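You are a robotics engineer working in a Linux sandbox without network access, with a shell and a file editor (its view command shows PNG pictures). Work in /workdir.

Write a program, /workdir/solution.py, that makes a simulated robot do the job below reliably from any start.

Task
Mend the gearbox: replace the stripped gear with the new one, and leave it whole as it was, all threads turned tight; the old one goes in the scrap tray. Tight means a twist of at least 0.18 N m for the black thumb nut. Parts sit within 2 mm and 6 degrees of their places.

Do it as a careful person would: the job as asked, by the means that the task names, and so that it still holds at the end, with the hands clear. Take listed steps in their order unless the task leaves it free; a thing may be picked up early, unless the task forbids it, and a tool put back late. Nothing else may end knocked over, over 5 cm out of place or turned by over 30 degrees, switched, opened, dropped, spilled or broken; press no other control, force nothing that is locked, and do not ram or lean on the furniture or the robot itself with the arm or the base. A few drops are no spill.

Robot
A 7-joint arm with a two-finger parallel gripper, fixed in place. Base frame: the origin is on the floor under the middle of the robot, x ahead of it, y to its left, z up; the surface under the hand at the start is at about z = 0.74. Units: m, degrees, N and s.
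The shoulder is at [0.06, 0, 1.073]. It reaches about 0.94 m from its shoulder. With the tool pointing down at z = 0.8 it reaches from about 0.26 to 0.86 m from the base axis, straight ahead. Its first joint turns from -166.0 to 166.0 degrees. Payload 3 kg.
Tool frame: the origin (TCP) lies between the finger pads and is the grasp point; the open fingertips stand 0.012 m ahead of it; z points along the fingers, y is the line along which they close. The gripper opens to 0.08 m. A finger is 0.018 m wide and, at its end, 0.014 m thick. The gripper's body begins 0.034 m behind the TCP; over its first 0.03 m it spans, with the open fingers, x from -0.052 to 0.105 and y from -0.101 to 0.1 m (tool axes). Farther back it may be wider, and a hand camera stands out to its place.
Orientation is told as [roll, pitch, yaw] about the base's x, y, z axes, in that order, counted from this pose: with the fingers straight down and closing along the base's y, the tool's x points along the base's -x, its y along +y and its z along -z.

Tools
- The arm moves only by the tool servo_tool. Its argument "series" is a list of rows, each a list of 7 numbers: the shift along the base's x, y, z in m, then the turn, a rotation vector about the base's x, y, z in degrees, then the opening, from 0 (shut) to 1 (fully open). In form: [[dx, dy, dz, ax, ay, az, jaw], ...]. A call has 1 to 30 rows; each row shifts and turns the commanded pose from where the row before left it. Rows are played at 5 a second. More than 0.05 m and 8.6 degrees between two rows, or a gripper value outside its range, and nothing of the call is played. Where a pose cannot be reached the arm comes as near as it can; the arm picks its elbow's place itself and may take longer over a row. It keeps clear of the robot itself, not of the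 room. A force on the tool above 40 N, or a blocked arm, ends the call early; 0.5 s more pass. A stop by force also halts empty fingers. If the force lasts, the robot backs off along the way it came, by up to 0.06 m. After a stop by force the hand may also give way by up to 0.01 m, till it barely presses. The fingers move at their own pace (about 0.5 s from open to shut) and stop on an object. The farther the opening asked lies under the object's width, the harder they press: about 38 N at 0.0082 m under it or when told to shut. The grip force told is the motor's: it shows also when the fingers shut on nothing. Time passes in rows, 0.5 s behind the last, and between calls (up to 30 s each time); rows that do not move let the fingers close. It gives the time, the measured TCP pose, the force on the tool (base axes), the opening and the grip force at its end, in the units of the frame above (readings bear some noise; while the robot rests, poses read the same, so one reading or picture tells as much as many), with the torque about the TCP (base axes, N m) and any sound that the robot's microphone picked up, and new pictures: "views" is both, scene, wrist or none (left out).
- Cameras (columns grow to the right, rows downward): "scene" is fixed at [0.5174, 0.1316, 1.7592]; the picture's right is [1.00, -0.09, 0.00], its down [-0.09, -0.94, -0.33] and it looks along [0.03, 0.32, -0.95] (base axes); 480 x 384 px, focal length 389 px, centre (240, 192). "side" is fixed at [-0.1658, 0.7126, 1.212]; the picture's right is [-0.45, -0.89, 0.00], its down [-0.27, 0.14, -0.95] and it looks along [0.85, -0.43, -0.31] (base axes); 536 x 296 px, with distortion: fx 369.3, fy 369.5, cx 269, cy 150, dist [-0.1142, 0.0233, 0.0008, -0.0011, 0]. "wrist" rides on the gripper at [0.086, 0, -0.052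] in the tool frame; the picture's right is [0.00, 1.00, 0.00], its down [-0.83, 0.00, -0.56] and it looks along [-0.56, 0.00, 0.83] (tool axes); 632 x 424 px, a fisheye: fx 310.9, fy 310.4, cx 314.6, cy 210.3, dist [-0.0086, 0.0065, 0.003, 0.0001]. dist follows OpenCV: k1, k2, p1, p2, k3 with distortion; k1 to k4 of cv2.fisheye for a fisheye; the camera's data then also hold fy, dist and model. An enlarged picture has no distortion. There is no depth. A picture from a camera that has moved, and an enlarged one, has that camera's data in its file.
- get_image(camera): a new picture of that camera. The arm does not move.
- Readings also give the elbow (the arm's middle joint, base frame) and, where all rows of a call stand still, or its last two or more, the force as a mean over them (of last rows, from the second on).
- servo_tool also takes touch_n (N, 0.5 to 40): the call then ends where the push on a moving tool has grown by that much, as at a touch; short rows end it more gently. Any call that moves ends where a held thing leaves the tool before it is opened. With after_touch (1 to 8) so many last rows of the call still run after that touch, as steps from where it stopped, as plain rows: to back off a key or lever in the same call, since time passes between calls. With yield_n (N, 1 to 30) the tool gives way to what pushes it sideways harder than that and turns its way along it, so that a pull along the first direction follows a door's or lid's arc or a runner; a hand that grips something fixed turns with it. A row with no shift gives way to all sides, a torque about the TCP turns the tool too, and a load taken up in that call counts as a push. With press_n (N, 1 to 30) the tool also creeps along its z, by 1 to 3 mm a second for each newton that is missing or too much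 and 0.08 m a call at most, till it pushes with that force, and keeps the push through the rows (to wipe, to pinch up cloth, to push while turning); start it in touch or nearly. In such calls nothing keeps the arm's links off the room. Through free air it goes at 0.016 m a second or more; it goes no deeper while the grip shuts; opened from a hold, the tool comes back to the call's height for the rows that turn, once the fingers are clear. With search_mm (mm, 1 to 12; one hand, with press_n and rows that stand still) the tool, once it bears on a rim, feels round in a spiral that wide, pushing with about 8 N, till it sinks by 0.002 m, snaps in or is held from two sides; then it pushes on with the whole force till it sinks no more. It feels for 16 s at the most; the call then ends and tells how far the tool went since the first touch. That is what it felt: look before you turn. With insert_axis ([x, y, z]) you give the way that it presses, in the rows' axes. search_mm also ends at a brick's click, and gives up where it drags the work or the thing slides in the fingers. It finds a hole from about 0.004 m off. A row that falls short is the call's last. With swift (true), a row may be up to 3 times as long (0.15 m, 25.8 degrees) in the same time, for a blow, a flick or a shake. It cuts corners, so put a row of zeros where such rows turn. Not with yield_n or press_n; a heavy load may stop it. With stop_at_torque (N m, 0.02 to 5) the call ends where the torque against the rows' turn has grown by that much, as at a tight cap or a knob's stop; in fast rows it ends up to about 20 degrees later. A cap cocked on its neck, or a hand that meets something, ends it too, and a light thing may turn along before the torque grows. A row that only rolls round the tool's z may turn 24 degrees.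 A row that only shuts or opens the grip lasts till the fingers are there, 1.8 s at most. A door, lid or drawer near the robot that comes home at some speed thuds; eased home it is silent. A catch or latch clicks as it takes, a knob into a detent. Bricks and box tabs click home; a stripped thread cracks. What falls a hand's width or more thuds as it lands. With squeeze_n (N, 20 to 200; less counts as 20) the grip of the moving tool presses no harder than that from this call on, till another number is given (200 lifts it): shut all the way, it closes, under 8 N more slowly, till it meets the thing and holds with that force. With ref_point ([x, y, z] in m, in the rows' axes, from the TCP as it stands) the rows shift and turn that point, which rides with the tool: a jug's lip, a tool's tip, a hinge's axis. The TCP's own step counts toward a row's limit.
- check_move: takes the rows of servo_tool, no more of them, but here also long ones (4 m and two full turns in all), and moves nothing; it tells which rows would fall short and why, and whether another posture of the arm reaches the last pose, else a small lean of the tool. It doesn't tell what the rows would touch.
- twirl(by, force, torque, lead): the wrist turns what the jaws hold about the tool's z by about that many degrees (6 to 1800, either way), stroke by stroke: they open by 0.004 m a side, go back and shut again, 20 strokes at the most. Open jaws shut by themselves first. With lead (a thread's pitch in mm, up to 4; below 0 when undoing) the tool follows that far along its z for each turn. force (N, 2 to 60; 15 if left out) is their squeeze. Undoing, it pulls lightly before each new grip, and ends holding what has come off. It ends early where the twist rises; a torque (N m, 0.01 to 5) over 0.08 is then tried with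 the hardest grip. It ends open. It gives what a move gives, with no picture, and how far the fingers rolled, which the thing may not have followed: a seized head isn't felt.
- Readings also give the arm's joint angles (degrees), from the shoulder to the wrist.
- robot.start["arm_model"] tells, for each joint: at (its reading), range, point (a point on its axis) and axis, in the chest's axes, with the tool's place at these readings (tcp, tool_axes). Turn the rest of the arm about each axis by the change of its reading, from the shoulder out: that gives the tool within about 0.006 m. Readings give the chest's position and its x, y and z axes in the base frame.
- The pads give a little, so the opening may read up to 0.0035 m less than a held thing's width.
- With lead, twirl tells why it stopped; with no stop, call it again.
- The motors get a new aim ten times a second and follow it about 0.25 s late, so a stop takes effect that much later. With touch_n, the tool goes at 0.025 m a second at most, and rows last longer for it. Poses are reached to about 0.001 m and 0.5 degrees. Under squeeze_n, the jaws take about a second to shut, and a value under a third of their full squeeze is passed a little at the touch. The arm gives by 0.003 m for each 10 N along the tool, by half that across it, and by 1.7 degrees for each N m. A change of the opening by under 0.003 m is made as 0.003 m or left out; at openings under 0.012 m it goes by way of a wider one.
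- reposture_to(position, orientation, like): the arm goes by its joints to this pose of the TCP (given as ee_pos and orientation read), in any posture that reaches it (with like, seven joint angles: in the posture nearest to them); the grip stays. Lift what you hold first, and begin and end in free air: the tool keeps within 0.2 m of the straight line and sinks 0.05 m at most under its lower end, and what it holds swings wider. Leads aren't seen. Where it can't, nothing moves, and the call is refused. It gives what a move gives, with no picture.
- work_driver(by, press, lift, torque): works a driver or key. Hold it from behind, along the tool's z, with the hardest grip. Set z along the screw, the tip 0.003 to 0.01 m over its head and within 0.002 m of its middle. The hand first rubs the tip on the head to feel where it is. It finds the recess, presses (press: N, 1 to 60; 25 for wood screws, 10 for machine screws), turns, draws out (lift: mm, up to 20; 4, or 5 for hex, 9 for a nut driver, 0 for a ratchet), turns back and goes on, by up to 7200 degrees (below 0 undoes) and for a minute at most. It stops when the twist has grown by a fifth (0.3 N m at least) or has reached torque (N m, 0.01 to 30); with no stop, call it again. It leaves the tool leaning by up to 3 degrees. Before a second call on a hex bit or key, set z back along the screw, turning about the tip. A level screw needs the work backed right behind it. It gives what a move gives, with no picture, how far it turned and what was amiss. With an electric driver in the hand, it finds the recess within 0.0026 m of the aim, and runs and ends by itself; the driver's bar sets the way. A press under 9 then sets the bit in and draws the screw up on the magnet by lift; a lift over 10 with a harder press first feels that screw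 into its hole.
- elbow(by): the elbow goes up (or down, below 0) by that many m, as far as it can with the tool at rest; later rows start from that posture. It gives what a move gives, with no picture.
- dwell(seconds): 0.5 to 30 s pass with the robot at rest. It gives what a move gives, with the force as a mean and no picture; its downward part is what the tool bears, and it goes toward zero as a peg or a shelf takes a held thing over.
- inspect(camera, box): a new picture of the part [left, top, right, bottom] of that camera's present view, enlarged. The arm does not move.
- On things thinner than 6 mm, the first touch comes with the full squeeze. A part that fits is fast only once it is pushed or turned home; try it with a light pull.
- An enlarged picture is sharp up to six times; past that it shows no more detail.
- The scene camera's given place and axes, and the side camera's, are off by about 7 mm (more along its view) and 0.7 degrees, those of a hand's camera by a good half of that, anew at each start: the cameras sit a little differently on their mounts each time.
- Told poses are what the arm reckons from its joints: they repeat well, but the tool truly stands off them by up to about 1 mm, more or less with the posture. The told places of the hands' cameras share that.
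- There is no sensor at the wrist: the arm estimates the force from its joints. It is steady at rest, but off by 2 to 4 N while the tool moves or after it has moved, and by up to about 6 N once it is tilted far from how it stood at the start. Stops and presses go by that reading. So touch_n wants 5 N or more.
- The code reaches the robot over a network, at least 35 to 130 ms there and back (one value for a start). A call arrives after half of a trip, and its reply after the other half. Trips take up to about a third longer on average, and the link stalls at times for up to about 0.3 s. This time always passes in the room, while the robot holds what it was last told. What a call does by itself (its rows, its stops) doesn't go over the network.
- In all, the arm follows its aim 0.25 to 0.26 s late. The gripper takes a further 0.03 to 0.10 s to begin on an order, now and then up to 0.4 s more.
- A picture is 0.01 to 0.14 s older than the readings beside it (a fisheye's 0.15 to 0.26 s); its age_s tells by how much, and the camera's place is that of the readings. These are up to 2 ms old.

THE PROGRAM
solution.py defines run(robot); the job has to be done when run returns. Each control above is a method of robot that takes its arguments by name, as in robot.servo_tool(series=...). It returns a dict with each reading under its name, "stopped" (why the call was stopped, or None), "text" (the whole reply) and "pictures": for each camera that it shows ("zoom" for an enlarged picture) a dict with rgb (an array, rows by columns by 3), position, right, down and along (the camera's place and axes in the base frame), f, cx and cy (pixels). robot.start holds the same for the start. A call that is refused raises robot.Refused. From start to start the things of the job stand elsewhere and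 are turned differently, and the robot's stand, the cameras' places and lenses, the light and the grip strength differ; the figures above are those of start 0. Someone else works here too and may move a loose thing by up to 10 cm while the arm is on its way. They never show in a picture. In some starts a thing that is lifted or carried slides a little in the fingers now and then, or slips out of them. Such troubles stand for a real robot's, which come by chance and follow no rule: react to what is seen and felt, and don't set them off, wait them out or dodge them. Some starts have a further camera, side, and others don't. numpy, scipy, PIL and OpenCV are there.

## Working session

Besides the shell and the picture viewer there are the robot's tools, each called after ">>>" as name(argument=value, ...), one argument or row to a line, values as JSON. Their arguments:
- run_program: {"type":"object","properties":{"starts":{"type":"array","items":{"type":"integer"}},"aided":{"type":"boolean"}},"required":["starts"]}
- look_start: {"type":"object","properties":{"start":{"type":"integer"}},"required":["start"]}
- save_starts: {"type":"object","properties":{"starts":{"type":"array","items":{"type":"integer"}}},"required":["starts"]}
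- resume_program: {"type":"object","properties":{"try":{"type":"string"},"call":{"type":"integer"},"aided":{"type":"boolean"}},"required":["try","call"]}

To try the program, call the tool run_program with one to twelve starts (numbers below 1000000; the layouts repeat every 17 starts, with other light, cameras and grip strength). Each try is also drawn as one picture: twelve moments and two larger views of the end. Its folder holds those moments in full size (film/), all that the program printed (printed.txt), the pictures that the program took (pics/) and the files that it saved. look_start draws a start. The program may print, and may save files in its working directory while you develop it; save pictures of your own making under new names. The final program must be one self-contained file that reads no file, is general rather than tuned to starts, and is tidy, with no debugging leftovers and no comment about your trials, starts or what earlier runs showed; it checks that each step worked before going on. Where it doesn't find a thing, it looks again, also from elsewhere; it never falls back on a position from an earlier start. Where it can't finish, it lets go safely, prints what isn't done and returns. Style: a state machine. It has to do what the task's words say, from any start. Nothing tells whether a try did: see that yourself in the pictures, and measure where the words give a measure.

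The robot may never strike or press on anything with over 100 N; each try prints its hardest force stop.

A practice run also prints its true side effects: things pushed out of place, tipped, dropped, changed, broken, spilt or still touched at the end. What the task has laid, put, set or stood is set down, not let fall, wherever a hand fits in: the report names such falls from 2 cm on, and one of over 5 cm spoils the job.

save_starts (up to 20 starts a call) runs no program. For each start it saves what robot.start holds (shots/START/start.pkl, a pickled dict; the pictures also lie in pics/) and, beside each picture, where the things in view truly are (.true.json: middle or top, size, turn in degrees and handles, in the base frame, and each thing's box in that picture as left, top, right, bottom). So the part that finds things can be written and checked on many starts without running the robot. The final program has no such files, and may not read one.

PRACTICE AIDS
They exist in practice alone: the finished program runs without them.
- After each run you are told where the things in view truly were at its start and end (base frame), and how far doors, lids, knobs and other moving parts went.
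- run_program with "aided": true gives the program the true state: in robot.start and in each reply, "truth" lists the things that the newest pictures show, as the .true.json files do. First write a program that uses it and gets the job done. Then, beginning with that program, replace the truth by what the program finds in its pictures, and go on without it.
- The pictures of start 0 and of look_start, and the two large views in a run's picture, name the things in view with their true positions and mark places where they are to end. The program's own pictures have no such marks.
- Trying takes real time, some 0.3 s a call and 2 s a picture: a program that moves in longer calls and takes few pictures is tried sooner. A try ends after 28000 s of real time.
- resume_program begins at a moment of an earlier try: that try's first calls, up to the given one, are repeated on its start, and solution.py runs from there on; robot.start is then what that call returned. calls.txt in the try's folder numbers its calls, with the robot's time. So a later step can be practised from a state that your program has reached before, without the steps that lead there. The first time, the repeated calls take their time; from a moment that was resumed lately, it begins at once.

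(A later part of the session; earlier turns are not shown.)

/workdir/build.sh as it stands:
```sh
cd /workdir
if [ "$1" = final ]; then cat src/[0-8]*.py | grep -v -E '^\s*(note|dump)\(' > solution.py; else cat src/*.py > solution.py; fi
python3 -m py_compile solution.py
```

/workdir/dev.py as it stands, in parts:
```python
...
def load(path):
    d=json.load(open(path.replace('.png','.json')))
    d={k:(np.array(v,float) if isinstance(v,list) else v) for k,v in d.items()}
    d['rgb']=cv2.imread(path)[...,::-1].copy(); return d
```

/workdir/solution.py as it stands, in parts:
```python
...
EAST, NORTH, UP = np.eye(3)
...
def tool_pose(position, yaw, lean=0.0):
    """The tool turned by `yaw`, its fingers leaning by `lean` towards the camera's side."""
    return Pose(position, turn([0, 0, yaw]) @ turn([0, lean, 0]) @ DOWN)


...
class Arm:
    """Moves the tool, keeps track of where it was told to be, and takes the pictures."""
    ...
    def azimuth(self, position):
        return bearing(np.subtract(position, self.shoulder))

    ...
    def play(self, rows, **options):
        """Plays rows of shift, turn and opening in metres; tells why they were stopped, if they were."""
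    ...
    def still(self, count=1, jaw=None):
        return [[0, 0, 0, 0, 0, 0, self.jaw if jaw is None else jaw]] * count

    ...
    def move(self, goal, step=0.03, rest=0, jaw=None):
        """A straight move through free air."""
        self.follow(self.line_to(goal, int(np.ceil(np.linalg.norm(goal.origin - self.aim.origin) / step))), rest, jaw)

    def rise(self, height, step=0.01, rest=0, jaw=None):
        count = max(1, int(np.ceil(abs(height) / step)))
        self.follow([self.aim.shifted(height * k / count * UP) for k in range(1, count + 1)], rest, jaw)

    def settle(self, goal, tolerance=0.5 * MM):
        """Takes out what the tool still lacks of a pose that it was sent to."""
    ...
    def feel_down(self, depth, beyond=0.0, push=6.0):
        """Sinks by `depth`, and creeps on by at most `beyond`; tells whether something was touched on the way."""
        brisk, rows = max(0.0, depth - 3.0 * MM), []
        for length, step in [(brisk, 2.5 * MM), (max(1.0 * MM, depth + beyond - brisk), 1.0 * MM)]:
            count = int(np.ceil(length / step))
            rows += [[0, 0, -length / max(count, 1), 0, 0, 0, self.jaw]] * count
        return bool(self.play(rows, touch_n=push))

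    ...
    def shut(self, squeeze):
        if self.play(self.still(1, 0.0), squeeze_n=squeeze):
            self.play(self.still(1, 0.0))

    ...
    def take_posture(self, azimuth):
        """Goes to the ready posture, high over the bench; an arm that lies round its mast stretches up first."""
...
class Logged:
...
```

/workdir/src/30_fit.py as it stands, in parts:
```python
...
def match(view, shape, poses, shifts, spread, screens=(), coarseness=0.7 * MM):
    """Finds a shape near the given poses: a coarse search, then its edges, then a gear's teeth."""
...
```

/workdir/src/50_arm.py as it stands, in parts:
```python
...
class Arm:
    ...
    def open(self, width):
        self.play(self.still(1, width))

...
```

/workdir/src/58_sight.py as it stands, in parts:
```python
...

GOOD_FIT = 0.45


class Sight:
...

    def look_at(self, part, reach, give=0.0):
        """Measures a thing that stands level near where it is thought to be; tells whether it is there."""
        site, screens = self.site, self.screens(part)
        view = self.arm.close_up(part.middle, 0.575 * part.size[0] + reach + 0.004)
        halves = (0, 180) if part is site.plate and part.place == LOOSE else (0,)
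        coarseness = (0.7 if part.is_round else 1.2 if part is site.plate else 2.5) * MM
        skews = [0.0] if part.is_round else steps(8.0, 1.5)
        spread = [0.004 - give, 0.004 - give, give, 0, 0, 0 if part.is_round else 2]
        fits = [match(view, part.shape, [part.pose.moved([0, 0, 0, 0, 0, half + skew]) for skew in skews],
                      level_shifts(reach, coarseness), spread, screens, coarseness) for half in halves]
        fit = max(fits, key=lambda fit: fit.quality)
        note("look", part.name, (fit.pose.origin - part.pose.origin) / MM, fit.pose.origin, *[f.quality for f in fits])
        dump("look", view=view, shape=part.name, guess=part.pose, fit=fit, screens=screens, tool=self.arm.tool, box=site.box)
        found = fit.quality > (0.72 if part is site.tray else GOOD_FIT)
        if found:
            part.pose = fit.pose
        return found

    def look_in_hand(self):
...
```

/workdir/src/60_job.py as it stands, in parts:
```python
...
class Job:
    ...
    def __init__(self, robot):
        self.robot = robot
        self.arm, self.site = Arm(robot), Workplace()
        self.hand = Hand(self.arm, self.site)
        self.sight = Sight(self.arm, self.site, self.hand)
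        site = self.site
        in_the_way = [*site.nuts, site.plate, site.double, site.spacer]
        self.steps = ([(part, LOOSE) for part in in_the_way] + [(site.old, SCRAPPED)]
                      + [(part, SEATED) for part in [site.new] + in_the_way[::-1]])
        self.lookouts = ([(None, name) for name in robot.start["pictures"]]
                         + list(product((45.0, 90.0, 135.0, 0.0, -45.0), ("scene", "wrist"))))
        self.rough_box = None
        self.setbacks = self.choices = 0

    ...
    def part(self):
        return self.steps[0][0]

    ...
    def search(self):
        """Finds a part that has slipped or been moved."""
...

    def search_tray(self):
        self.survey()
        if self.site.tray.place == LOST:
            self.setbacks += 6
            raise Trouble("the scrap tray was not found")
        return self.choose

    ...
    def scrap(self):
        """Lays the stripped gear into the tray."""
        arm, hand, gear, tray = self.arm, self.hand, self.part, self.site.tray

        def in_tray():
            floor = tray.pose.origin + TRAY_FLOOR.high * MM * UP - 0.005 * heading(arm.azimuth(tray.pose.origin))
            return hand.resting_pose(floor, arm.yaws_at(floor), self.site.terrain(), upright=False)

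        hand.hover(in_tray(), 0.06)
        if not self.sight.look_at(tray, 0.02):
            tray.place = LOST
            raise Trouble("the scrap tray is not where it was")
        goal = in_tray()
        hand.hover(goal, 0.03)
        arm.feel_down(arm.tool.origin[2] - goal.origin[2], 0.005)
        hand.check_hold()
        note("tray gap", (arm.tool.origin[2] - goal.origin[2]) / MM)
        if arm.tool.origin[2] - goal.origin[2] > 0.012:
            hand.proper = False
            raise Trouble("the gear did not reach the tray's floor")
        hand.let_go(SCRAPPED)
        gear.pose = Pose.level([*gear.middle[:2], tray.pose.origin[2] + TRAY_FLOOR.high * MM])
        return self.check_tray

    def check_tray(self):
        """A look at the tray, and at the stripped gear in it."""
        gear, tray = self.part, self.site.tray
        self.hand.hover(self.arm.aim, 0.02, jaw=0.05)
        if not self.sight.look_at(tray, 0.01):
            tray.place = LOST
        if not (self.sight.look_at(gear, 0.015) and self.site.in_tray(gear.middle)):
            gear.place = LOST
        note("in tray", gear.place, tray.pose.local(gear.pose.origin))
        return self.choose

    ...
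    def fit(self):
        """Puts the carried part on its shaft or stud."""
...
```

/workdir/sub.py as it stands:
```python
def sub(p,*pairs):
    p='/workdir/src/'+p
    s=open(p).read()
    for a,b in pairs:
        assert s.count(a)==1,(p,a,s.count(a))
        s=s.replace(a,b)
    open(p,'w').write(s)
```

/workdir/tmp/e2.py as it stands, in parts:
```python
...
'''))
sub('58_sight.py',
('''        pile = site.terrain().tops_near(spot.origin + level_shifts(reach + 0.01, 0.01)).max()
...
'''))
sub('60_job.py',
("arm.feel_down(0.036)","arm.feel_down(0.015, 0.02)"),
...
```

View /workdir/runs/027_start1013/film.png

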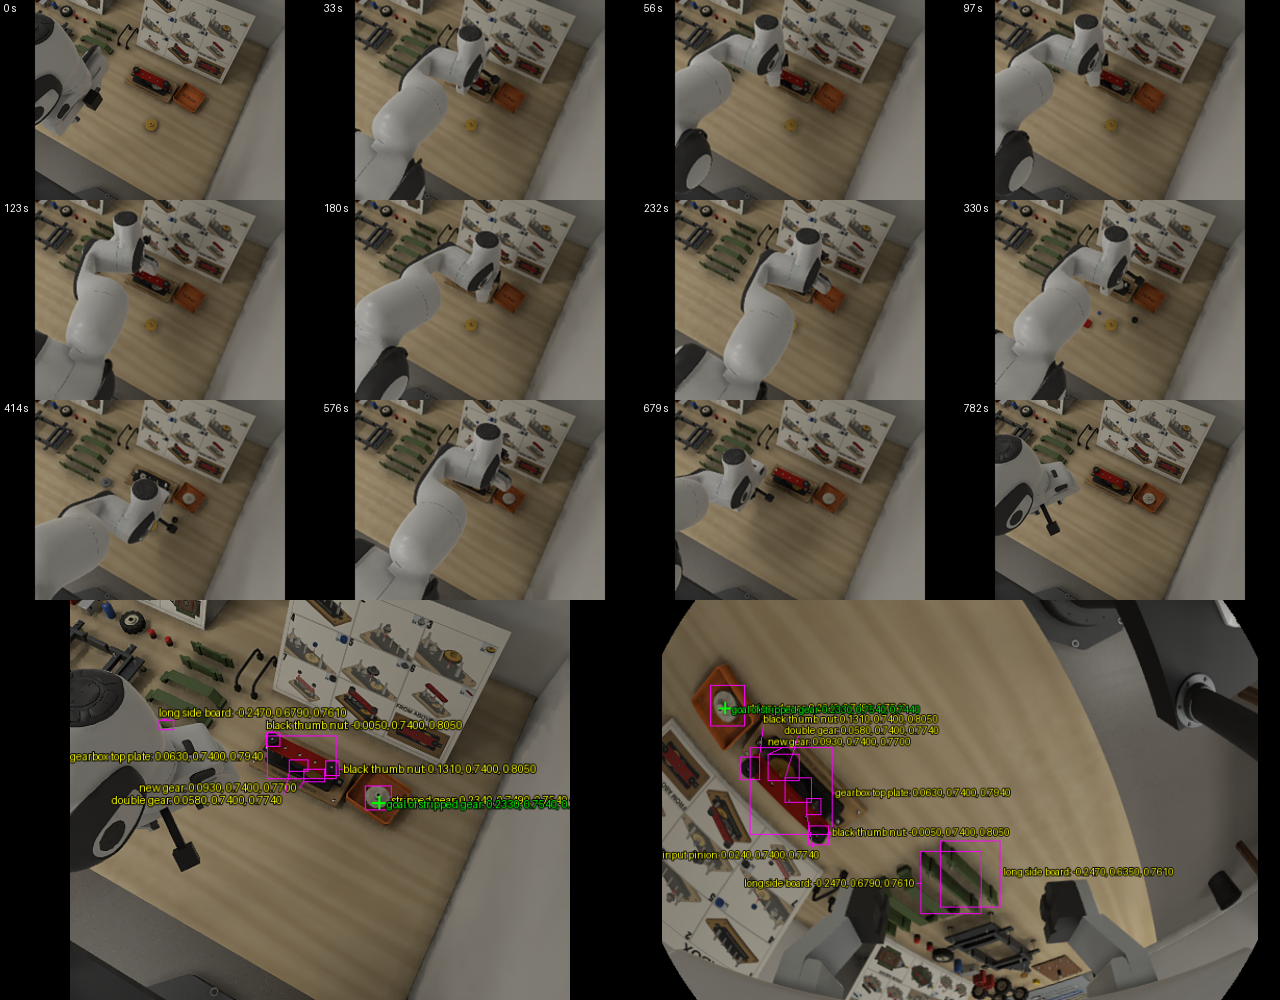

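```bash
cd /workdir; grep -B9 -m1 "# screwed" runs/027_start1013/log.txt | cut -c1-175; python3 - <<'E'
import glob,re
import numpy as np
rows=[]
for p in sorted(glob.glob('/workdir/runs/02[67]_*/log.txt')):
    L=open(p).read().split('\n')
    for i,l in enumerate(L):
        if '# screwed' in l:
            s=[x for x in L[i-6:i] if ' Mz ' in x]
            mz=[float(re.search(r'Mz (\S+)',x)[1]) for x in s]; th=[float(m[1]) for x in s for m in [re.search(r"stop_at_torque': (?:np.float64\()?([\d.]+)",x)] if m]
            g=[float(re.search(r' w \S+ (\S+)',x)[1]) for x in s]
            rows.append((min(th),[round(mz[k+1]-mz[k],2) for k in (0,2,4)],round(g[-1]),l.split()[-1]))
for r in sorted(rows)[:8]+sorted(rows)[-4:]: print(r)
print('least of the largest rise', min(max(map(abs,r[1])) for r in rows), len(rows))
q=[]
for p in sorted(glob.glob('/workdir/runs/0[12]*_*/log.txt')):
    for l in open(p):
        m=re.match(r'   # look scrap tray \[(.*?)\] \[.*?\] ([\d.]+)',l)
        if m and int(p.split('/')[-2][:3])>=19: q.append((float(m[2]),round(float(np.linalg.norm(np.array(m[1].split(),float)))),p.split('/')[-2][1:].replace('_start','_')))
print(len(q),sorted(q)[:22])
E
```

```text
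259 servo {'stop_at_torque': 0.2944, 'n': 10} 636.5 [0.1302, 0.7395, 0.8127] [-0.1, 0.2, 19.2] F [-3.4, -8.2, 0.4] Mz 0.0 w 0.025 37.1 j 93 -12 59 e1.19 
260 servo {'n': 13} 640.6 [0.1311, 0.7408, 0.8129] [0.0, -0.1, -101.3] F [-0.49, -0.53, 1.15] Mz -0.04 w 0.025 36.7 j 64 29 -160 e1.18 
261 servo {'stop_at_torque': 0.2936, 'n': 10} 644.3 [0.1302, 0.7395, 0.8123] [-0.2, 0.0, 20.5] F [-1.3, -2.1, 0.5] Mz -0.14 w 0.025 37.3 j 93 -12 58 e1.19 stopped in row 10: t
262 servo {'n': 13} 648.2 [0.131, 0.7393, 0.8122] [0.1, 0.1, -100.9] F [0.8, -2.12, 0.18] Mz 0.12 w 0.0251 37.5 j 64 29 -160 e1.18 
263 servo {'stop_at_torque': 0.3, 'n': 10} 649.4 [0.1291, 0.7382, 0.8121] [0.2, 0.2, -136.9] F [-0.4, -4.7, 1.1] Mz 0.17 w 0.0246 36.9 j 67 24 -126 e1.18 stopped in row 3: the
264 servo {'n': 5} 651.8 [0.1308, 0.7388, 0.8124] [0.1, -0.1, -101.3] F [0.0, -0.72, 0.43] Mz 0.26 w 0.0248 36.8 j 63 30 -159 e1.18 
265 servo {'stop_at_torque': 0.2944, 'n': 10} 652.9 [0.1306, 0.7391, 0.8123] [0.0, -0.2, -127.3] F [0.5, -2.1, 0.5] Mz -0.22 w 0.0247 36.1 j 65 27 -135 e1.18 stopped in row 3:
266 servo {'n': 5} 655.2 [0.1308, 0.739, 0.8123] [0.1, -0.2, -101.2] F [-0.26, -2.06, 0.18] Mz 0.1 w 0.0246 36.7 j 62 31 -159 e1.18 
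267 servo {'stop_at_torque': 0.2936, 'n': 10} 656.1 [0.1308, 0.7389, 0.8123] [0.0, -0.3, -103.6] F [-0.8, -2.0, 0.0] Mz 0.16 w 0.0246 36.5 j 62 31 -156 e1.18 stopped in row 2:
   # screwed 3 0.0
(0.2432, [0.2, 0.07, -0.57], 31, '0.0')
(0.248, [0.15, -0.02, 0.05], 31, '0.0')
(0.2528, [-0.17, 0.05, -0.34], 32, '0.0')
(0.2536, [0.02, -0.24, 0.11], 32, '0.0')
(0.2544, [-0.25, 0.05, 0.13], 31, '0.0')
(0.256, [0.04, -0.41, -0.3], 31, '0.0')
(0.2696, [-0.26, 0.3, -0.12], 34, '0.0')
(0.2696, [-0.09, 0.24, 0.09], 34, '0.0')
(0.3, [0.02, -0.24, 0.19], 41, '0.0')
(0.3, [0.12, 0.0, -0.4], 38, '0.0')
(0.3, [0.25, 0.19, -0.07], 41, '0.0')
(0.3, [0.27, -0.05, 0.19], 42, '0.0')
least of the largest rise 0.06 47
82 [(0.664, 1, '26_1009'), (0.691, 3, '27_1021'), (0.694, 3, '27_1013'), (0.696, 3, '27_1011'), (0.715, 5, '27_1017'), (0.724, 2, '21_2'), (0.734, 2, '26_1010'), (0.743, 5, '26_1000'), (0.754, 0, '26_1004'), (0.755, 4, '22_6'), (0.762, 0, '27_1017'), (0.77, 4, '21_1'), (0.774, 3, '27_1028'), (0.79, 3, '21_5'), (0.79, 4, '26_1008'), (0.792, 3, '22_6'), (0.793, 3, '27_1013'), (0.797, 1, '26_1009'), (0.8, 2, '26_1008'), (0.802, 2, '27_1018'), (0.802, 4, '21_177'), (0.806, 4, '23_0')]
```

```bash
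cd /workdir; python3 - <<'E'
from sub import sub
sub('58_sight.py',
('''    def look_at(self, part, reach, give=0.0):''','''    def look_at(self, part, reach, give=0.0, least=GOOD_FIT):'''),
('''        found = fit.quality > (0.72 if part is site.tray else GOOD_FIT)
        if found:
            part.pose = fit.pose
        return found
''','''        if fit.quality > least:
            part.pose = fit.pose
        return fit.quality > least
'''),
('''GOOD_FIT = 0.45
''','''GOOD_FIT = 0.45
CLEAR_FIT = 0.72                # for the tray, whose plain outline half fits even when it has been moved
'''))
sub('60_job.py',
("        if not self.sight.look_at(tray, 0.02):\n","        if not self.sight.look_at(tray, 0.02, least=CLEAR_FIT - 0.06 * min(self.tray_searches, 3)):\n"),
("self.sight.look_at(tray, 0.01):","self.sight.look_at(tray, 0.01, least=CLEAR_FIT):"),
("self.setbacks = self.choices = 0","self.setbacks = self.choices = self.tray_searches = 0"),
('''    def search_tray(self):
''','''    def search_tray(self):
        self.tray_searches += 1
'''))
E
grep -l "stop_at_torque': 0.24" runs/02[67]_*/log.txt; f=$(grep -l "stop_at_torque': 0.243" runs/02[67]_*/log.txt | head -1); echo $f; tail -2 $(dirname $f)/calls.txt; grep calib $f | tail -1
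sh build.sh; cat >> solution.py <<'E'

def run(robot):
    robot = Logged(robot)
    r = robot.servo_tool(series=[[0,0,0,0,0,0,1]], views='both')
    st = dict(r); st['arm_model'] = _model; robot.start = st
    arm = Arm(robot)
    def nuts():
        r = robot.servo_tool(series=arm.still(1), views='both')
        return sorted([t for t in r['truth'] if 'nut' in t['name']], key=lambda t: t['centre'][0] - t['centre'][1])
    first = nuts(); print(first[0])
    for k, t in enumerate(first):
        c = np.array(t['centre']) + 0.0075 * UP
        pose = tool_pose(c + 0.05 * UP, arm.azimuth(c) + 110)
        arm.move(pose, rest=2, jaw=0.04); arm.settle(pose); arm.feel_down(0.05, push=8.0); arm.shut(38.0)
        for torque in (0.2, 0.2):
            roll = arm.roll
            rows = [[0, 0, 0, 0, 0, -0.5, 0.0]] * 30
            print('stop:', arm.play(rows, stop_at_torque=torque), 'wrist turned', round(arm.roll - roll, 1), 'grip', arm.reading['grasp_force'])
            arm.open(0.04); arm.shut(38.0)
        arm.open(0.06); arm.rise(0.06)
    arm.take_posture(arm.azimuth(c))
E
python3 - <<'E'
import pickle,glob
s=pickle.load(open(sorted(glob.glob('/workdir/shots/*/start.pkl'))[0],'rb'))
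open('/workdir/solution.py','a').write('\n_model=%r\n'%(s['arm_model'],))
E
```

```text
runs/026_start1003/log.txt
runs/026_start1003/log.txt
355 874.5 s servo_tool
356 878.0 s reposture_to
   # calib [0.6389 0.4786 0.7899] -45.048 [-0.0002 -0.0001 -0.005   0.1649  0.2749  0.3586] 0.856
```

```bash
cd /workdir; ls; cat build.sh; tail -60 solution.py
```

```text
__pycache__
build.sh
dev.py
e1.py
ev.sh
explib.py
lib.py
log.txt
mont.py
old
pics
pr.sh
runs
shots
show.py
solution.py
src
st.py
start0
sub.py
tmp
cd /workdir
if [ "$1" = final ]; then cat src/[0-8]*.py | grep -v -E '^\s*(note|dump)\(' > solution.py; else cat src/*.py > solution.py; fi
python3 -m py_compile solution.py
            try:
                r = getattr(s._r, name)(**k)
                if slip:
                    s._r.servo_tool(series=[[0, 0, 0.03, 0, 0, 0, rows[-1, 6]]] * 1, views='none')
                    r = dict(s._r.servo_tool(series=[[0, 0, 0, 0, 0, 0, 0]], views='none'))
                    r['stopped'] = 'stopped in row 1: the held thing left the tool (injected)'; r['text'] += '\n' + r['stopped']
                s.opening = r.get('opening', s.opening)
            except s.Refused as e:
                lp('REFUSED', name, k, e); raise
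            s.n += 1
            if r.get('truth'): _truth[:] = [r['truth']]
            o = {a: b for a, b in k.items() if a not in ('series', 'views')}
            if 'series' in k: o['n'] = len(k['series'])
            if 'ee_pos' in r:
                j = r['joint angles']
                extra = [l for l in r['text'].split('\n') if not l.startswith(('clock', 'ee_pos', 'orientation', 'wrist_force', 'mean force', 'moment', 'opening', 'grasp_force', 'joint angles', 'elbow', 'chest', 'stops so far', 'joints allow'))]
                lp(s.n, name[:5], o, r['clock'], r['ee_pos'], r['orientation'], 'F', r.get('mean force') or r['wrist_force'], 'Mz', r['moment'][2], 'w', r['opening'], r['grasp_force'], 'j', int(j[0]), int(j[2]), int(j[6]), 'e%.2f' % r['elbow'][2], ' | '.join(extra).replace('the force on the tool changed by as much as was asked; the commanded pose now lies on the row', 'TOUCH@').split('@')[0][:200])
            else: lp(s.n, name, o)
            return r
        return f
_run = run
def run(robot):
    _run(Logged(robot))
_dumps = [0]
def dump(kind, **k):
    _dumps[0] += 1
    def plain(x):
        if isinstance(x, Pose): return ('Pose', x.origin, x.axes)
        if isinstance(x, Prism): return ('Prism', x.radius, x.low, x.high, x.x, x.y, x.stretch)
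        if isinstance(x, Fit): return ('Fit', plain(x.pose), x.quality)
        if isinstance(x, View): return ('View', x.lens, cv2.imencode('.png', x.rgb)[1], plain(x.camera))
        if isinstance(x, Chart): return ('Chart', plain(x.frame), x.tints.astype(np.float16), x.seen)
        if isinstance(x, (list, tuple)): return [plain(y) for y in x]
        return x
    k['truth'] = _truth[0]
    lp('   @ dump', _dumps[0], kind)
    with open('d%03d_%s.pkl' % (_dumps[0], kind), 'wb') as f: _pickle.dump({a: plain(b) for a, b in k.items()}, f)

def run(robot):
    robot = Logged(robot)
    r = robot.servo_tool(series=[[0,0,0,0,0,0,1]], views='both')
    st = dict(r); st['arm_model'] = _model; robot.start = st
    arm = Arm(robot)
    def nuts():
        r = robot.servo_tool(series=arm.still(1), views='both')
        return sorted([t for t in r['truth'] if 'nut' in t['name']], key=lambda t: t['centre'][0] - t['centre'][1])
    first = nuts(); print(first[0])
    for k, t in enumerate(first):
        c = np.array(t['centre']) + 0.0075 * UP
        pose = tool_pose(c + 0.05 * UP, arm.azimuth(c) + 110)
        arm.move(pose, rest=2, jaw=0.04); arm.settle(pose); arm.feel_down(0.05, push=8.0); arm.shut(38.0)
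        for torque in (0.2, 0.2):
            roll = arm.roll
            rows = [[0, 0, 0, 0, 0, -0.5, 0.0]] * 30
            print('stop:', arm.play(rows, stop_at_torque=torque), 'wrist turned', round(arm.roll - roll, 1), 'grip', arm.reading['grasp_force'])
            arm.open(0.04); arm.shut(38.0)
        arm.open(0.06); arm.rise(0.06)
    arm.take_posture(arm.azimuth(c))

_model={'at': [69.66, -32.44, 0.11, 148.18, 0.17, 64.32, 69.72], 'range': [[-164.0, 164.0], [-99.0, 99.0], [-164.0, 164.0], [6.0, 174.0], [-164.0, 164.0], [-33.0, 179.0], [-209.0, 119.0]], 'point': [[0.06, 0.0, 0.0], [0.06, 0.0, 0.0], [0.0011, -0.159, 0.2667], [0.0251, -0.0936, 0.3109], [0.1573, 0.2645, 0.2185], [0.1573, 0.2645, 0.2185], [0.1877, 0.347, 0.1115]], 'axis': [[0.0, 0.0, 1.0], [-0.9377, 0.3475, 0.0], [-0.1864, -0.5031, 0.8439], [-0.9382, 0.346, -0.001], [0.3121, 0.845, -0.4342], [-0.9378, 0.3472, 0.0016], [-0.0018, -0.0003, -1.0]], 'slides': [False, False, False, False, False, False, False], 'tcp': [0.1875, 0.347, 0.0115], 'tool_axes': [[-1.0, 0.0007, 0.0018], [0.0007, 1.0, -0.0003], [-0.0018, -0.0003, -1.0]]}
```

>>> resume_program(
  try="026_start1003",
  call=356,
  aided=true,
)

```text
start 1003: the program ran to its end; ended at 928 s after 26 calls; force stops 0; side effects: none; picture: runs/028_start1003/film.png
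truly, at the start (base frame, m): new gear middle [0.765, 0.503, 0.75], turned -29.0 degrees; double gear middle [0.635, 0.483, 0.774], turned -45.0 degrees; input pinion middle [0.611, 0.507, 0.774], turned -45.0 degrees; gearbox top plate middle [0.638, 0.479, 0.794], turned -45.0 degrees; black thumb nut middle [0.59, 0.527, 0.805], turned -45.0 degrees; black thumb nut middle [0.686, 0.431, 0.805], turned -45.0 degrees; stripped gear middle [0.659, 0.458, 0.77], turned -45.0 degrees; scrap tray top [0.818, 0.398, 0.744], turned -45.0 degrees
truly, at the end (base frame, m): new gear middle [0.66, 0.458, 0.77], turned -145.0 degrees; double gear middle [0.635, 0.483, 0.774], turned -36.0 degrees; input pinion middle [0.611, 0.507, 0.774], turned -45.0 degrees; gearbox top plate middle [0.639, 0.479, 0.794], turned -45.0 degrees; black thumb nut middle [0.59, 0.527, 0.805], turned 116.0 degrees; black thumb nut middle [0.686, 0.431, 0.805], turned 114.0 degrees; stripped gear middle [0.816, 0.397, 0.754], turned -133.0 degrees; scrap tray top [0.819, 0.398, 0.744], turned -45.0 degrees
{'name': 'black thumb nut', 'centre': [0.59, 0.527, 0.805], 'size': [0.026, 0.026, 0.014], 'yaw': 116.0, 'tilt': 0, 'foot_top_z': [0.798, 0.812]}
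stop: stopped in row 3: the torque grew by the amount asked wrist turned -0.0 grip 31.0
stop: stopped in row 4: the torque grew by the amount asked wrist turned 0.1 grip 30.9
stop: stopped in row 11: the torque grew by the amount asked wrist turned 4.5 grip 31.8
stop: stopped in row 23: the torque grew by the amount asked wrist turned 10.6 grip 31.1
```

```bash
cd /workdir; cat runs/028_start1003/log.txt | cut -c1-260; echo ------; tail -75 runs/026_start1003/log.txt | cut -c1-260
```

```text
1 servo {'n': 1} 879.0 [0.398, 0.335, 1.0386] [-0.2, -0.1, 94.6] F [-0.67, 1.13, -0.25] Mz 0.0 w 0.0796 0.2 j 43 1 -50 e1.40 
2 servo {'n': 1} 880.2 [0.398, 0.335, 1.0386] [-0.2, -0.1, 94.6] F [-0.73, 1.09, -0.21] Mz -0.02 w 0.0074 0.1 j 43 1 -50 e1.40 
3 servo {'n': 13} 883.5 [0.59, 0.5273, 0.8624] [0.1, 0.2, 154.9] F [-1.31, 1.71, -1.2] Mz -0.04 w 0.0402 0.1 j 40 5 -107 e1.21 
4 servo {'touch_n': 8.0, 'n': 23} 888.6 [0.5897, 0.5267, 0.8128] [0.0, 0.2, 154.9] F [-1.0, 3.0, 0.4] Mz 0.1 w 0.0402 0.0 j 40 5 -107 e1.19 
5 servo {'squeeze_n': 38.0, 'n': 1} 889.6 [0.5896, 0.5266, 0.8128] [0.0, 0.2, 155.0] F [-1.11, 3.01, 0.78] Mz 0.17 w 0.0246 31.1 j 40 5 -107 e1.19 
6 servo {'stop_at_torque': 0.2, 'n': 30} 890.7 [0.5896, 0.5266, 0.8128] [0.1, 0.2, 154.9] F [-0.9, 2.9, 0.7] Mz 0.14 w 0.0246 31.0 j 40 5 -107 e1.19 stopped in row 3: the torque grew by the amount asked; the commanded pose is now the measured one
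7 servo {'n': 1} 891.7 [0.5896, 0.5266, 0.8128] [0.1, 0.2, 154.9] F [-1.13, 3.03, 0.51] Mz 0.04 w 0.0398 0.0 j 40 5 -107 e1.19 
8 servo {'squeeze_n': 38.0, 'n': 1} 892.7 [0.5896, 0.5266, 0.8127] [0.1, 0.2, 154.9] F [-1.04, 3.12, 0.86] Mz 0.13 w 0.0246 31.0 j 40 5 -107 e1.19 
9 servo {'stop_at_torque': 0.2, 'n': 30} 893.9 [0.5896, 0.5266, 0.8127] [0.1, 0.2, 154.8] F [-1.0, 2.4, 1.1] Mz 0.05 w 0.0246 30.9 j 40 5 -106 e1.19 stopped in row 4: the torque grew by the amount asked; the commanded pose is now the measured one
10 servo {'n': 1} 894.9 [0.5897, 0.5266, 0.8127] [0.1, 0.2, 154.8] F [-1.14, 2.77, 0.33] Mz 0.0 w 0.0398 0.1 j 40 5 -106 e1.19 
11 servo {'squeeze_n': 38.0, 'n': 1} 895.8 [0.5896, 0.5266, 0.8128] [0.1, 0.2, 154.8] F [-1.21, 2.7, 0.66] Mz 0.0 w 0.0246 31.5 j 40 5 -106 e1.19 
12 servo {'n': 1} 896.8 [0.5897, 0.5266, 0.8128] [0.1, 0.2, 154.8] F [-1.2, 2.66, 0.39] Mz -0.01 w 0.0597 0.1 j 40 5 -106 e1.19 
13 servo {'n': 6} 898.6 [0.5893, 0.5274, 0.8726] [0.1, 0.2, 154.8] F [0.0, 1.8, -1.7] Mz 0.01 w 0.0597 0.1 j 40 6 -106 e1.22 
14 servo {'n': 7} 900.6 [0.6861, 0.4309, 0.8624] [-0.2, -0.2, 144.6] F [-1.5, 0.8, -1.74] Mz 0.02 w 0.0398 0.2 j 31 4 -108 e1.20 
15 servo {'touch_n': 8.0, 'n': 23} 905.8 [0.686, 0.4312, 0.8125] [-0.2, -0.2, 144.6] F [-1.2, 1.9, 0.4] Mz 0.05 w 0.0398 0.1 j 31 4 -108 e1.17 
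16 servo {'squeeze_n': 38.0, 'n': 1} 906.7 [0.6858, 0.4309, 0.8126] [-0.1, -0.2, 144.6] F [-1.85, 1.34, 0.46] Mz 0.0 w 0.0246 31.4 j 31 4 -108 e1.17 
17 servo {'stop_at_torque': 0.2, 'n': 30} 910.9 [0.6858, 0.4309, 0.8125] [0.1, 0.0, 140.1] F [-2.7, 1.1, 1.5] Mz 0.14 w 0.0246 31.8 j 32 3 -103 e1.17 stopped in row 11: the torque grew by the amount asked; the commanded pose is now the measured one
18 servo {'n': 1} 911.9 [0.6858, 0.4309, 0.8125] [0.1, 0.0, 140.1] F [-1.21, 2.58, -0.13] Mz 0.18 w 0.0398 0.0 j 32 3 -103 e1.17 
19 servo {'squeeze_n': 38.0, 'n': 1} 912.9 [0.6859, 0.4309, 0.8125] [0.1, 0.0, 140.1] F [-1.17, 2.55, 0.17] Mz 0.13 w 0.0246 31.5 j 32 3 -103 e1.17 
20 servo {'stop_at_torque': 0.2, 'n': 30} 919.3 [0.6859, 0.431, 0.8124] [0.2, -0.1, 129.5] F [-3.7, 0.1, 1.5] Mz 0.18 w 0.0246 31.1 j 33 2 -93 e1.17 stopped in row 23: the torque grew by the amount asked; the commanded pose is now the measured one
21 servo {'n': 1} 920.1 [0.686, 0.431, 0.8123] [0.2, -0.1, 129.5] F [-1.34, 1.71, -0.29] Mz 0.15 w 0.0398 0.1 j 33 2 -93 e1.17 
22 servo {'squeeze_n': 38.0, 'n': 1} 921.1 [0.686, 0.431, 0.8123] [0.2, -0.1, 129.5] F [-1.28, 1.68, 0.0] Mz 0.16 w 0.0246 30.9 j 33 2 -93 e1.17 
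23 servo {'n': 1} 922.1 [0.6859, 0.431, 0.8123] [0.2, -0.1, 129.5] F [-1.35, 1.64, -0.34] Mz 0.13 w 0.0597 0.0 j 33 2 -93 e1.17 
24 servo {'n': 6} 923.9 [0.6857, 0.4308, 0.8721] [0.2, -0.1, 129.5] F [-1.2, 2.0, -2.0] Mz -0.14 w 0.0597 0.0 j 32 2 -93 e1.20 
25 servo {'n': 4} 925.2 [0.6861, 0.4301, 0.9793] [0.3, -0.1, 129.5] F [-1.3, 2.6, -1.5] Mz 0.04 w 0.0597 0.0 j 32 3 -93 e1.24 
26 repos {'position': [0.45217338411779817, 0.26989061087401256, 1.038861334642254], 'orientation': [-0.008830067553083545, -0.0020848984807403325, 84.5669810926567], 'like': [34.565972853363, -10.0, 0.0, 135.0, 0.0, 55.0, -50.0]} 928.0 [0.4517, 0.2702, 1.0383
------
   # plan [-0.132  -0.0699 -0.0355] roll -95.0 lean 0.0 span 0.025 over 0.0 crowd 0.0 cost 0.031
303 servo {'n': 5} 750.6 [0.4968, 0.5224, 0.7869] [0.0, -0.1, 145.5] F [-3.02, 1.88, -0.2] Mz -0.02 w 0.0378 0.0 j 46 4 -92 e1.24 
304 servo {'n': 3} 751.8 [0.4968, 0.5225, 0.787] [0.0, -0.1, 145.5] F [-3.22, 1.84, -0.29] Mz 0.01 w 0.0378 0.0 j 46 4 -92 e1.24 
305 servo {'touch_n': 8.0, 'n': 15} 755.4 [0.4969, 0.5226, 0.754] [0.0, -0.1, 145.5] F [-1.5, 0.6, 1.3] Mz 0.28 w 0.0378 0.2 j 46 4 -92 e1.22 
306 servo {'squeeze_n': 32.0, 'n': 1} 756.4 [0.4969, 0.5226, 0.7541] [0.0, -0.1, 145.5] F [-1.69, 0.64, 1.26] Mz 0.3 w 0.025 30.7 j 46 4 -92 e1.22 
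   # PICK left thumb nut
307 servo {'n': 4} 758.1 [0.4966, 0.5225, 0.7738] [0.0, -0.1, 145.5] F [-2.5, 0.6, -1.9] Mz -0.02 w 0.025 31.7 j 45 4 -92 e1.23 
   # STATE choose left thumb nut
   # STATE fit left thumb nut
308 servo {'n': 10} 761.1 [0.5909, 0.5266, 0.8341] [0.0, 0.3, 135.2] F [-2.31, 2.39, 0.0] Mz 0.13 w 0.025 30.8 j 43 1 -89 e1.20 
309 inspect {'camera': 'wrist', 'box': [244, 253, 382, 391]}
   # hand left thumb nut [-0.1218 -0.176  -0.1026] [-0.6816 -0.176  14.0984] [ 0.0009  0.0023 -1.    ] 0.91
   @ dump 34 hand
310 servo {'n': 1} 762.3 [0.5909, 0.5266, 0.8342] [0.0, 0.3, 135.2] F [-2.6, 2.8, 0.2] Mz 0.13 w 0.025 31.0 j 43 1 -89 e1.20 
311 servo {'n': 3} 763.5 [0.5908, 0.5265, 0.8257] [0.0, 0.3, 135.2] F [-1.1, 2.0, 1.2] Mz -0.09 w 0.025 30.5 j 43 1 -89 e1.20 
312 servo {'touch_n': 7.0, 'n': 9} 766.2 [0.5906, 0.526, 0.8181] [0.0, 0.3, 135.2] F [0.5, 2.8, 1.6] Mz 0.1 w 0.025 31.2 j 43 1 -89 e1.19 stopped in row 9: TOUCH
   # fit gap 0.098 [0.5 2.8 1.6]
   # DROP
313 servo {'n': 1} 767.0 [0.5906, 0.526, 0.818] [0.0, 0.3, 135.2] F [-0.02, 2.83, 1.38] Mz 0.1 w 0.0371 0.1 j 43 1 -89 e1.19 
314 servo {'n': 4} 768.4 [0.5918, 0.5262, 0.8527] [0.0, 0.3, 135.2] F [-0.8, 1.6, -2.1] Mz -0.13 w 0.0371 0.0 j 43 2 -89 e1.21 
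   # STATE check_seat left thumb nut
315 servo {'n': 2} 769.6 [0.5906, 0.5262, 0.853] [0.0, 0.3, 135.2] F [-0.95, 1.35, -1.9] Mz -0.08 w 0.0569 0.0 j 43 2 -89 e1.21 
316 inspect {'camera': 'wrist', 'box': [258, 202, 364, 308]}
   # look left thumb nut [ 0.3205 -0.5096  0.1567] [0.5908 0.5265 0.8041] 0.94
   @ dump 35 look
   # seat check True [ 0.3205 -0.5096  0.1567]
   # STATE choose left thumb nut
   # STATE screw_on left thumb nut
317 servo {'n': 5} 772.5 [0.5907, 0.5278, 0.8483] [0.1, -0.2, 135.2] F [-0.18, 1.05, -0.38] Mz 0.05 w 0.0371 0.0 j 43 2 -89 e1.21 
318 servo {'n': 13} 775.7 [0.5907, 0.5279, 0.8482] [0.2, -0.3, -141.0] F [-1.06, 1.8, -1.55] Mz 0.1 w 0.0371 0.0 j 32 18 -165 e1.20 
319 servo {'n': 2} 776.7 [0.591, 0.5265, 0.8481] [-0.2, -0.1, -141.0] F [-1.0, 2.3, -1.6] Mz 0.07 w 0.0371 0.1 j 31 18 -166 e1.20 
320 servo {'touch_n': 8.0, 'n': 14} 780.1 [0.5909, 0.5267, 0.8184] [-0.2, -0.1, -141.0] F [-1.0, 1.8, 0.7] Mz 0.16 w 0.0371 0.1 j 33 16 -166 e1.19 
321 servo {'squeeze_n': 38.0, 'n': 1} 781.1 [0.5908, 0.5268, 0.8186] [-0.2, -0.1, -141.0] F [-1.23, 2.01, 0.71] Mz 0.15 w 0.025 31.0 j 33 16 -166 e1.19 
322 servo {'stop_at_torque': 0.248, 'n': 10} 783.6 [0.59, 0.5264, 0.8181] [0.2, -0.4, -20.6] F [-4.6, 0.0, -1.0] Mz -0.06 w 0.025 31.3 j 61 -24 53 e1.18 
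323 servo {'n': 14} 788.3 [0.5908, 0.5269, 0.8178] [0.1, 0.0, -140.9] F [-2.35, 1.57, -0.18] Mz 0.05 w 0.0246 31.2 j 32 17 -165 e1.19 
324 servo {'stop_at_torque': 0.2496, 'n': 10} 790.8 [0.59, 0.5266, 0.8175] [0.2, -0.4, -20.6] F [-3.1, 0.3, 0.5] Mz -0.16 w 0.0246 30.9 j 61 -23 54 e1.18 
325 servo {'n': 14} 795.0 [0.5905, 0.5267, 0.8175] [0.0, -0.1, -141.1] F [0.26, 1.77, -2.11] Mz 0.05 w 0.0246 31.2 j 32 18 -165 e1.18 
326 servo {'stop_at_torque': 0.2496, 'n': 10} 797.6 [0.5903, 0.5264, 0.817] [0.0, -0.3, -20.3] F [-3.6, -0.6, 0.6] Mz -0.08 w 0.0246 31.0 j 60 -23 54 e1.18 
327 servo {'n': 14} 801.8 [0.5906, 0.5268, 0.8167] [0.0, -0.3, -141.0] F [-0.14, 1.24, -1.65] Mz 0.08 w 0.0246 31.0 j 32 17 -165 e1.18 
328 servo {'stop_at_torque': 0.248, 'n': 10} 804.4 [0.59, 0.5266, 0.8161] [0.1, -0.4, -20.6] F [-4.4, -1.1, -0.5] Mz 0.03 w 0.0246 31.5 j 61 -23 54 e1.18 
329 servo {'n': 14} 808.5 [0.5913, 0.5272, 0.8156] [0.0, -0.1, -141.2] F [1.13, 2.01, 0.78] Mz -0.09 w 0.0246 31.1 j 32 18 -165 e1.18 
330 servo {'stop_at_torque': 0.24880000000000002, 'n': 10} 812.6 [0.5893, 0.5268, 0.8152] [0.1, -0.4, -20.1] F [-2.0, 0.6, 0.5] Mz 0.16 w 0.0246 31.3 j 61 -24 53 e1.18 
331 servo {'n': 14} 816.8 [0.5906, 0.5269, 0.8148] [0.0, -0.3, -141.2] F [-0.75, 1.93, -0.49] Mz 0.15 w 0.0246 31.0 j 32 17 -165 e1.18 
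332 servo {'stop_at_torque': 0.248, 'n': 10} 819.4 [0.5902, 0.5265, 0.8141] [0.2, -0.6, -20.4] F [-5.9, -0.9, 2.6] Mz 0.23 w 0.0246 31.1 j 61 -23 54 e1.18 
333 servo {'n': 14} 824.4 [0.5909, 0.5272, 0.8147] [0.0, -0.3, -141.0] F [-1.59, 1.34, -0.29] Mz -0.17 w 0.0246 30.2 j 32 18 -165 e1.18 
334 servo {'stop_at_torque': 0.2416, 'n': 10} 825.8 [0.5912, 0.5262, 0.8143] [0.1, -0.3, 168.2] F [0.6, 2.4, -0.8] Mz 0.06 w 0.0246 30.3 j 37 10 -118 e1.19 stopped in row 3: the torque grew by the amount asked; the commanded pose is now the measured one
335 servo {'n': 6} 828.4 [0.5905, 0.5267, 0.8147] [-0.2, -0.2, -141.1] F [-1.33, 1.32, -0.45] Mz 0.01 w 0.025 30.9 j 30 20 -164 e1.18 
336 servo {'stop_at_torque': 0.2472, 'n': 10} 831.7 [0.5904, 0.5263, 0.8139] [0.0, 0.3, -20.5] F [-3.0, -0.5, 0.4] Mz 0.01 w 0.025 30.9 j 58 -20 55 e1.18 
337 servo {'n': 13} 835.7 [0.5908, 0.5268, 0.8137] [-0.5, -0.2, -141.4] F [-1.21, 2.81, -2.06] Mz -0.02 w 0.025 31.1 j 30 20 -164 e1.18 
338 servo {'stop_at_torque': 0.24880000000000002, 'n': 10} 840.3 [0.5899, 0.5265, 0.813] [0.0, 0.3, -20.4] F [-2.0, 0.8, -1.5] Mz -0.05 w 0.025 30.8 j 60 -22 54 e1.18 
339 servo {'n': 13} 844.3 [0.5912, 0.5271, 0.8135] [-0.2, -0.1, -141.4] F [-1.6, 2.9, 0.94] Mz 0.01 w 0.025 31.1 j 31 19 -164 e1.18 
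340 servo {'stop_at_torque': 0.24880000000000002, 'n': 10} 846.9 [0.5917, 0.5264, 0.813] [0.0, 0.3, 10.2] F [3.7, 4.1, 1.0] Mz 0.13 w 0.0246 31.0 j 56 -16 26 e1.18 stopped in row 10: the torque grew by the amount asked; the commanded pose is now the measured o
341 servo {'n': 12} 851.1 [0.5899, 0.5262, 0.8127] [0.3, -0.1, -141.0] F [-1.3, 1.09, -0.78] Mz -0.01 w 0.0246 30.6 j 31 18 -164 e1.18 
342 servo {'stop_at_torque': 0.24480000000000002, 'n': 10} 852.1 [0.5895, 0.5262, 0.8126] [0.1, -0.3, -159.0] F [-1.7, -1.4, 0.9] Mz -0.35 w 0.0246 30.8 j 33 16 -148 e1.18 stopped in row 3: the torque grew by the amount asked; the commanded pose is now the mea
343 servo {'n': 4} 854.1 [0.59, 0.5263, 0.813] [0.1, -0.3, -140.9] F [-2.47, 0.32, 0.32] Mz 0.31 w 0.025 30.8 j 30 20 -164 e1.18 
344 servo {'stop_at_torque': 0.2464, 'n': 10} 858.3 [0.5895, 0.5271, 0.813] [-0.1, 0.3, -20.0] F [-3.3, -0.5, 0.2] Mz 0.5 w 0.0246 31.2 j 59 -20 54 e1.18 
345 servo {'n': 13} 862.9 [0.5904, 0.5265, 0.8129] [0.1, -0.3, -141.0] F [-0.54, 1.38, 0.38] Mz 0.03 w 0.0246 30.8 j 29 21 -163 e1.18 
346 servo {'stop_at_torque': 0.2464, 'n': 10} 863.7 [0.5901, 0.5263, 0.8129] [0.0, -0.2, -142.0] F [0.8, 1.4, 0.3] Mz 0.23 w 0.0246 31.2 j 30 20 -163 e1.18 stopped in row 2: the torque grew by the amount asked; the commanded pose is now the measured one
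347 servo {'n': 4} 865.5 [0.5901, 0.5263, 0.813] [0.0, -0.2, -140.9] F [-0.12, 1.25, -0.18] Mz -0.01 w 0.0246 31.6 j 30 20 -164 e1.18 
348 servo {'stop_at_torque': 0.2528, 'n': 10} 866.6 [0.5902, 0.5264, 0.813] [0.1, -0.2, -141.9] F [-0.5, 0.8, -0.1] Mz 0.06 w 0.0246 31.6 j 30 20 -163 e1.18 stopped in row 2: the torque grew by the amount asked; the commanded pose is now the measured one
349 servo {'n': 4} 868.4 [0.5903, 0.5264, 0.8132] [0.1, -0.2, -140.9] F [-0.52, 1.1, -0.13] Mz 0.59 w 0.0246 30.4 j 30 20 -164 e1.18 
350 servo {'stop_at_torque': 0.2432, 'n': 10} 869.2 [0.5903, 0.5265, 0.8133] [0.0, -0.2, -141.1] F [-1.6, 2.2, 0.0] Mz 0.02 w 0.0246 30.8 j 30 21 -163 e1.18 stopped in row 2: the torque grew by the amount asked; the commanded pose is now the measured one
   # screwed 3 0.0
351 servo {'n': 1} 870.2 [0.5903, 0.5265, 0.8132] [0.0, -0.2, -141.1] F [-2.13, 1.76, -0.06] Mz -0.04 w 0.0374 0.0 j 30 21 -163 e1.18 
352 servo {'n': 4} 871.5 [0.5901, 0.5265, 0.8478] [0.0, -0.2, -141.1] F [-0.4, 0.9, -1.3] Mz 0.08 w 0.0374 0.1 j 29 22 -164 e1.20 
   # STATE check_seat left thumb nut
353 servo {'n': 2} 872.7 [0.5902, 0.5265, 0.8479] [0.0, -0.2, -141.1] F [-0.32, 1.09, -1.18] Mz 0.09 w 0.0577 0.0 j 29 22 -164 e1.20 
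354 inspect {'camera': 'wrist', 'box': [259, 198, 365, 304]}
   # look left thumb nut [ 0.1112 -0.2377 -0.1229] [0.5906 0.5268 0.7978] 0.939
   @ dump 36 look
   # seat check True [ 0.1112 -0.2377 -0.1229]
   # STATE choose left thumb nut
   # STATE withdraw []
355 servo {'n': 5} 874.5 [0.5906, 0.5266, 0.9801] [0.0, -0.2, -141.1] F [-0.2, 0.9, -1.3] Mz 0.0 w 0.0577 0.0 j 28 25 -165 e1.25 
356 repos {'position': [0.3979417224020798, 0.3352660020308926, 1.0387075117173155], 'orientation': [-0.0063559958176521904, 0.0012832721539924156, 94.8059750488449], 'like': [44.81029751629834, -10.0, 0.0, 135.0, 0.0, 55.0, -50.0]} 878.0 [0.3977, 0.335, 1.038
```

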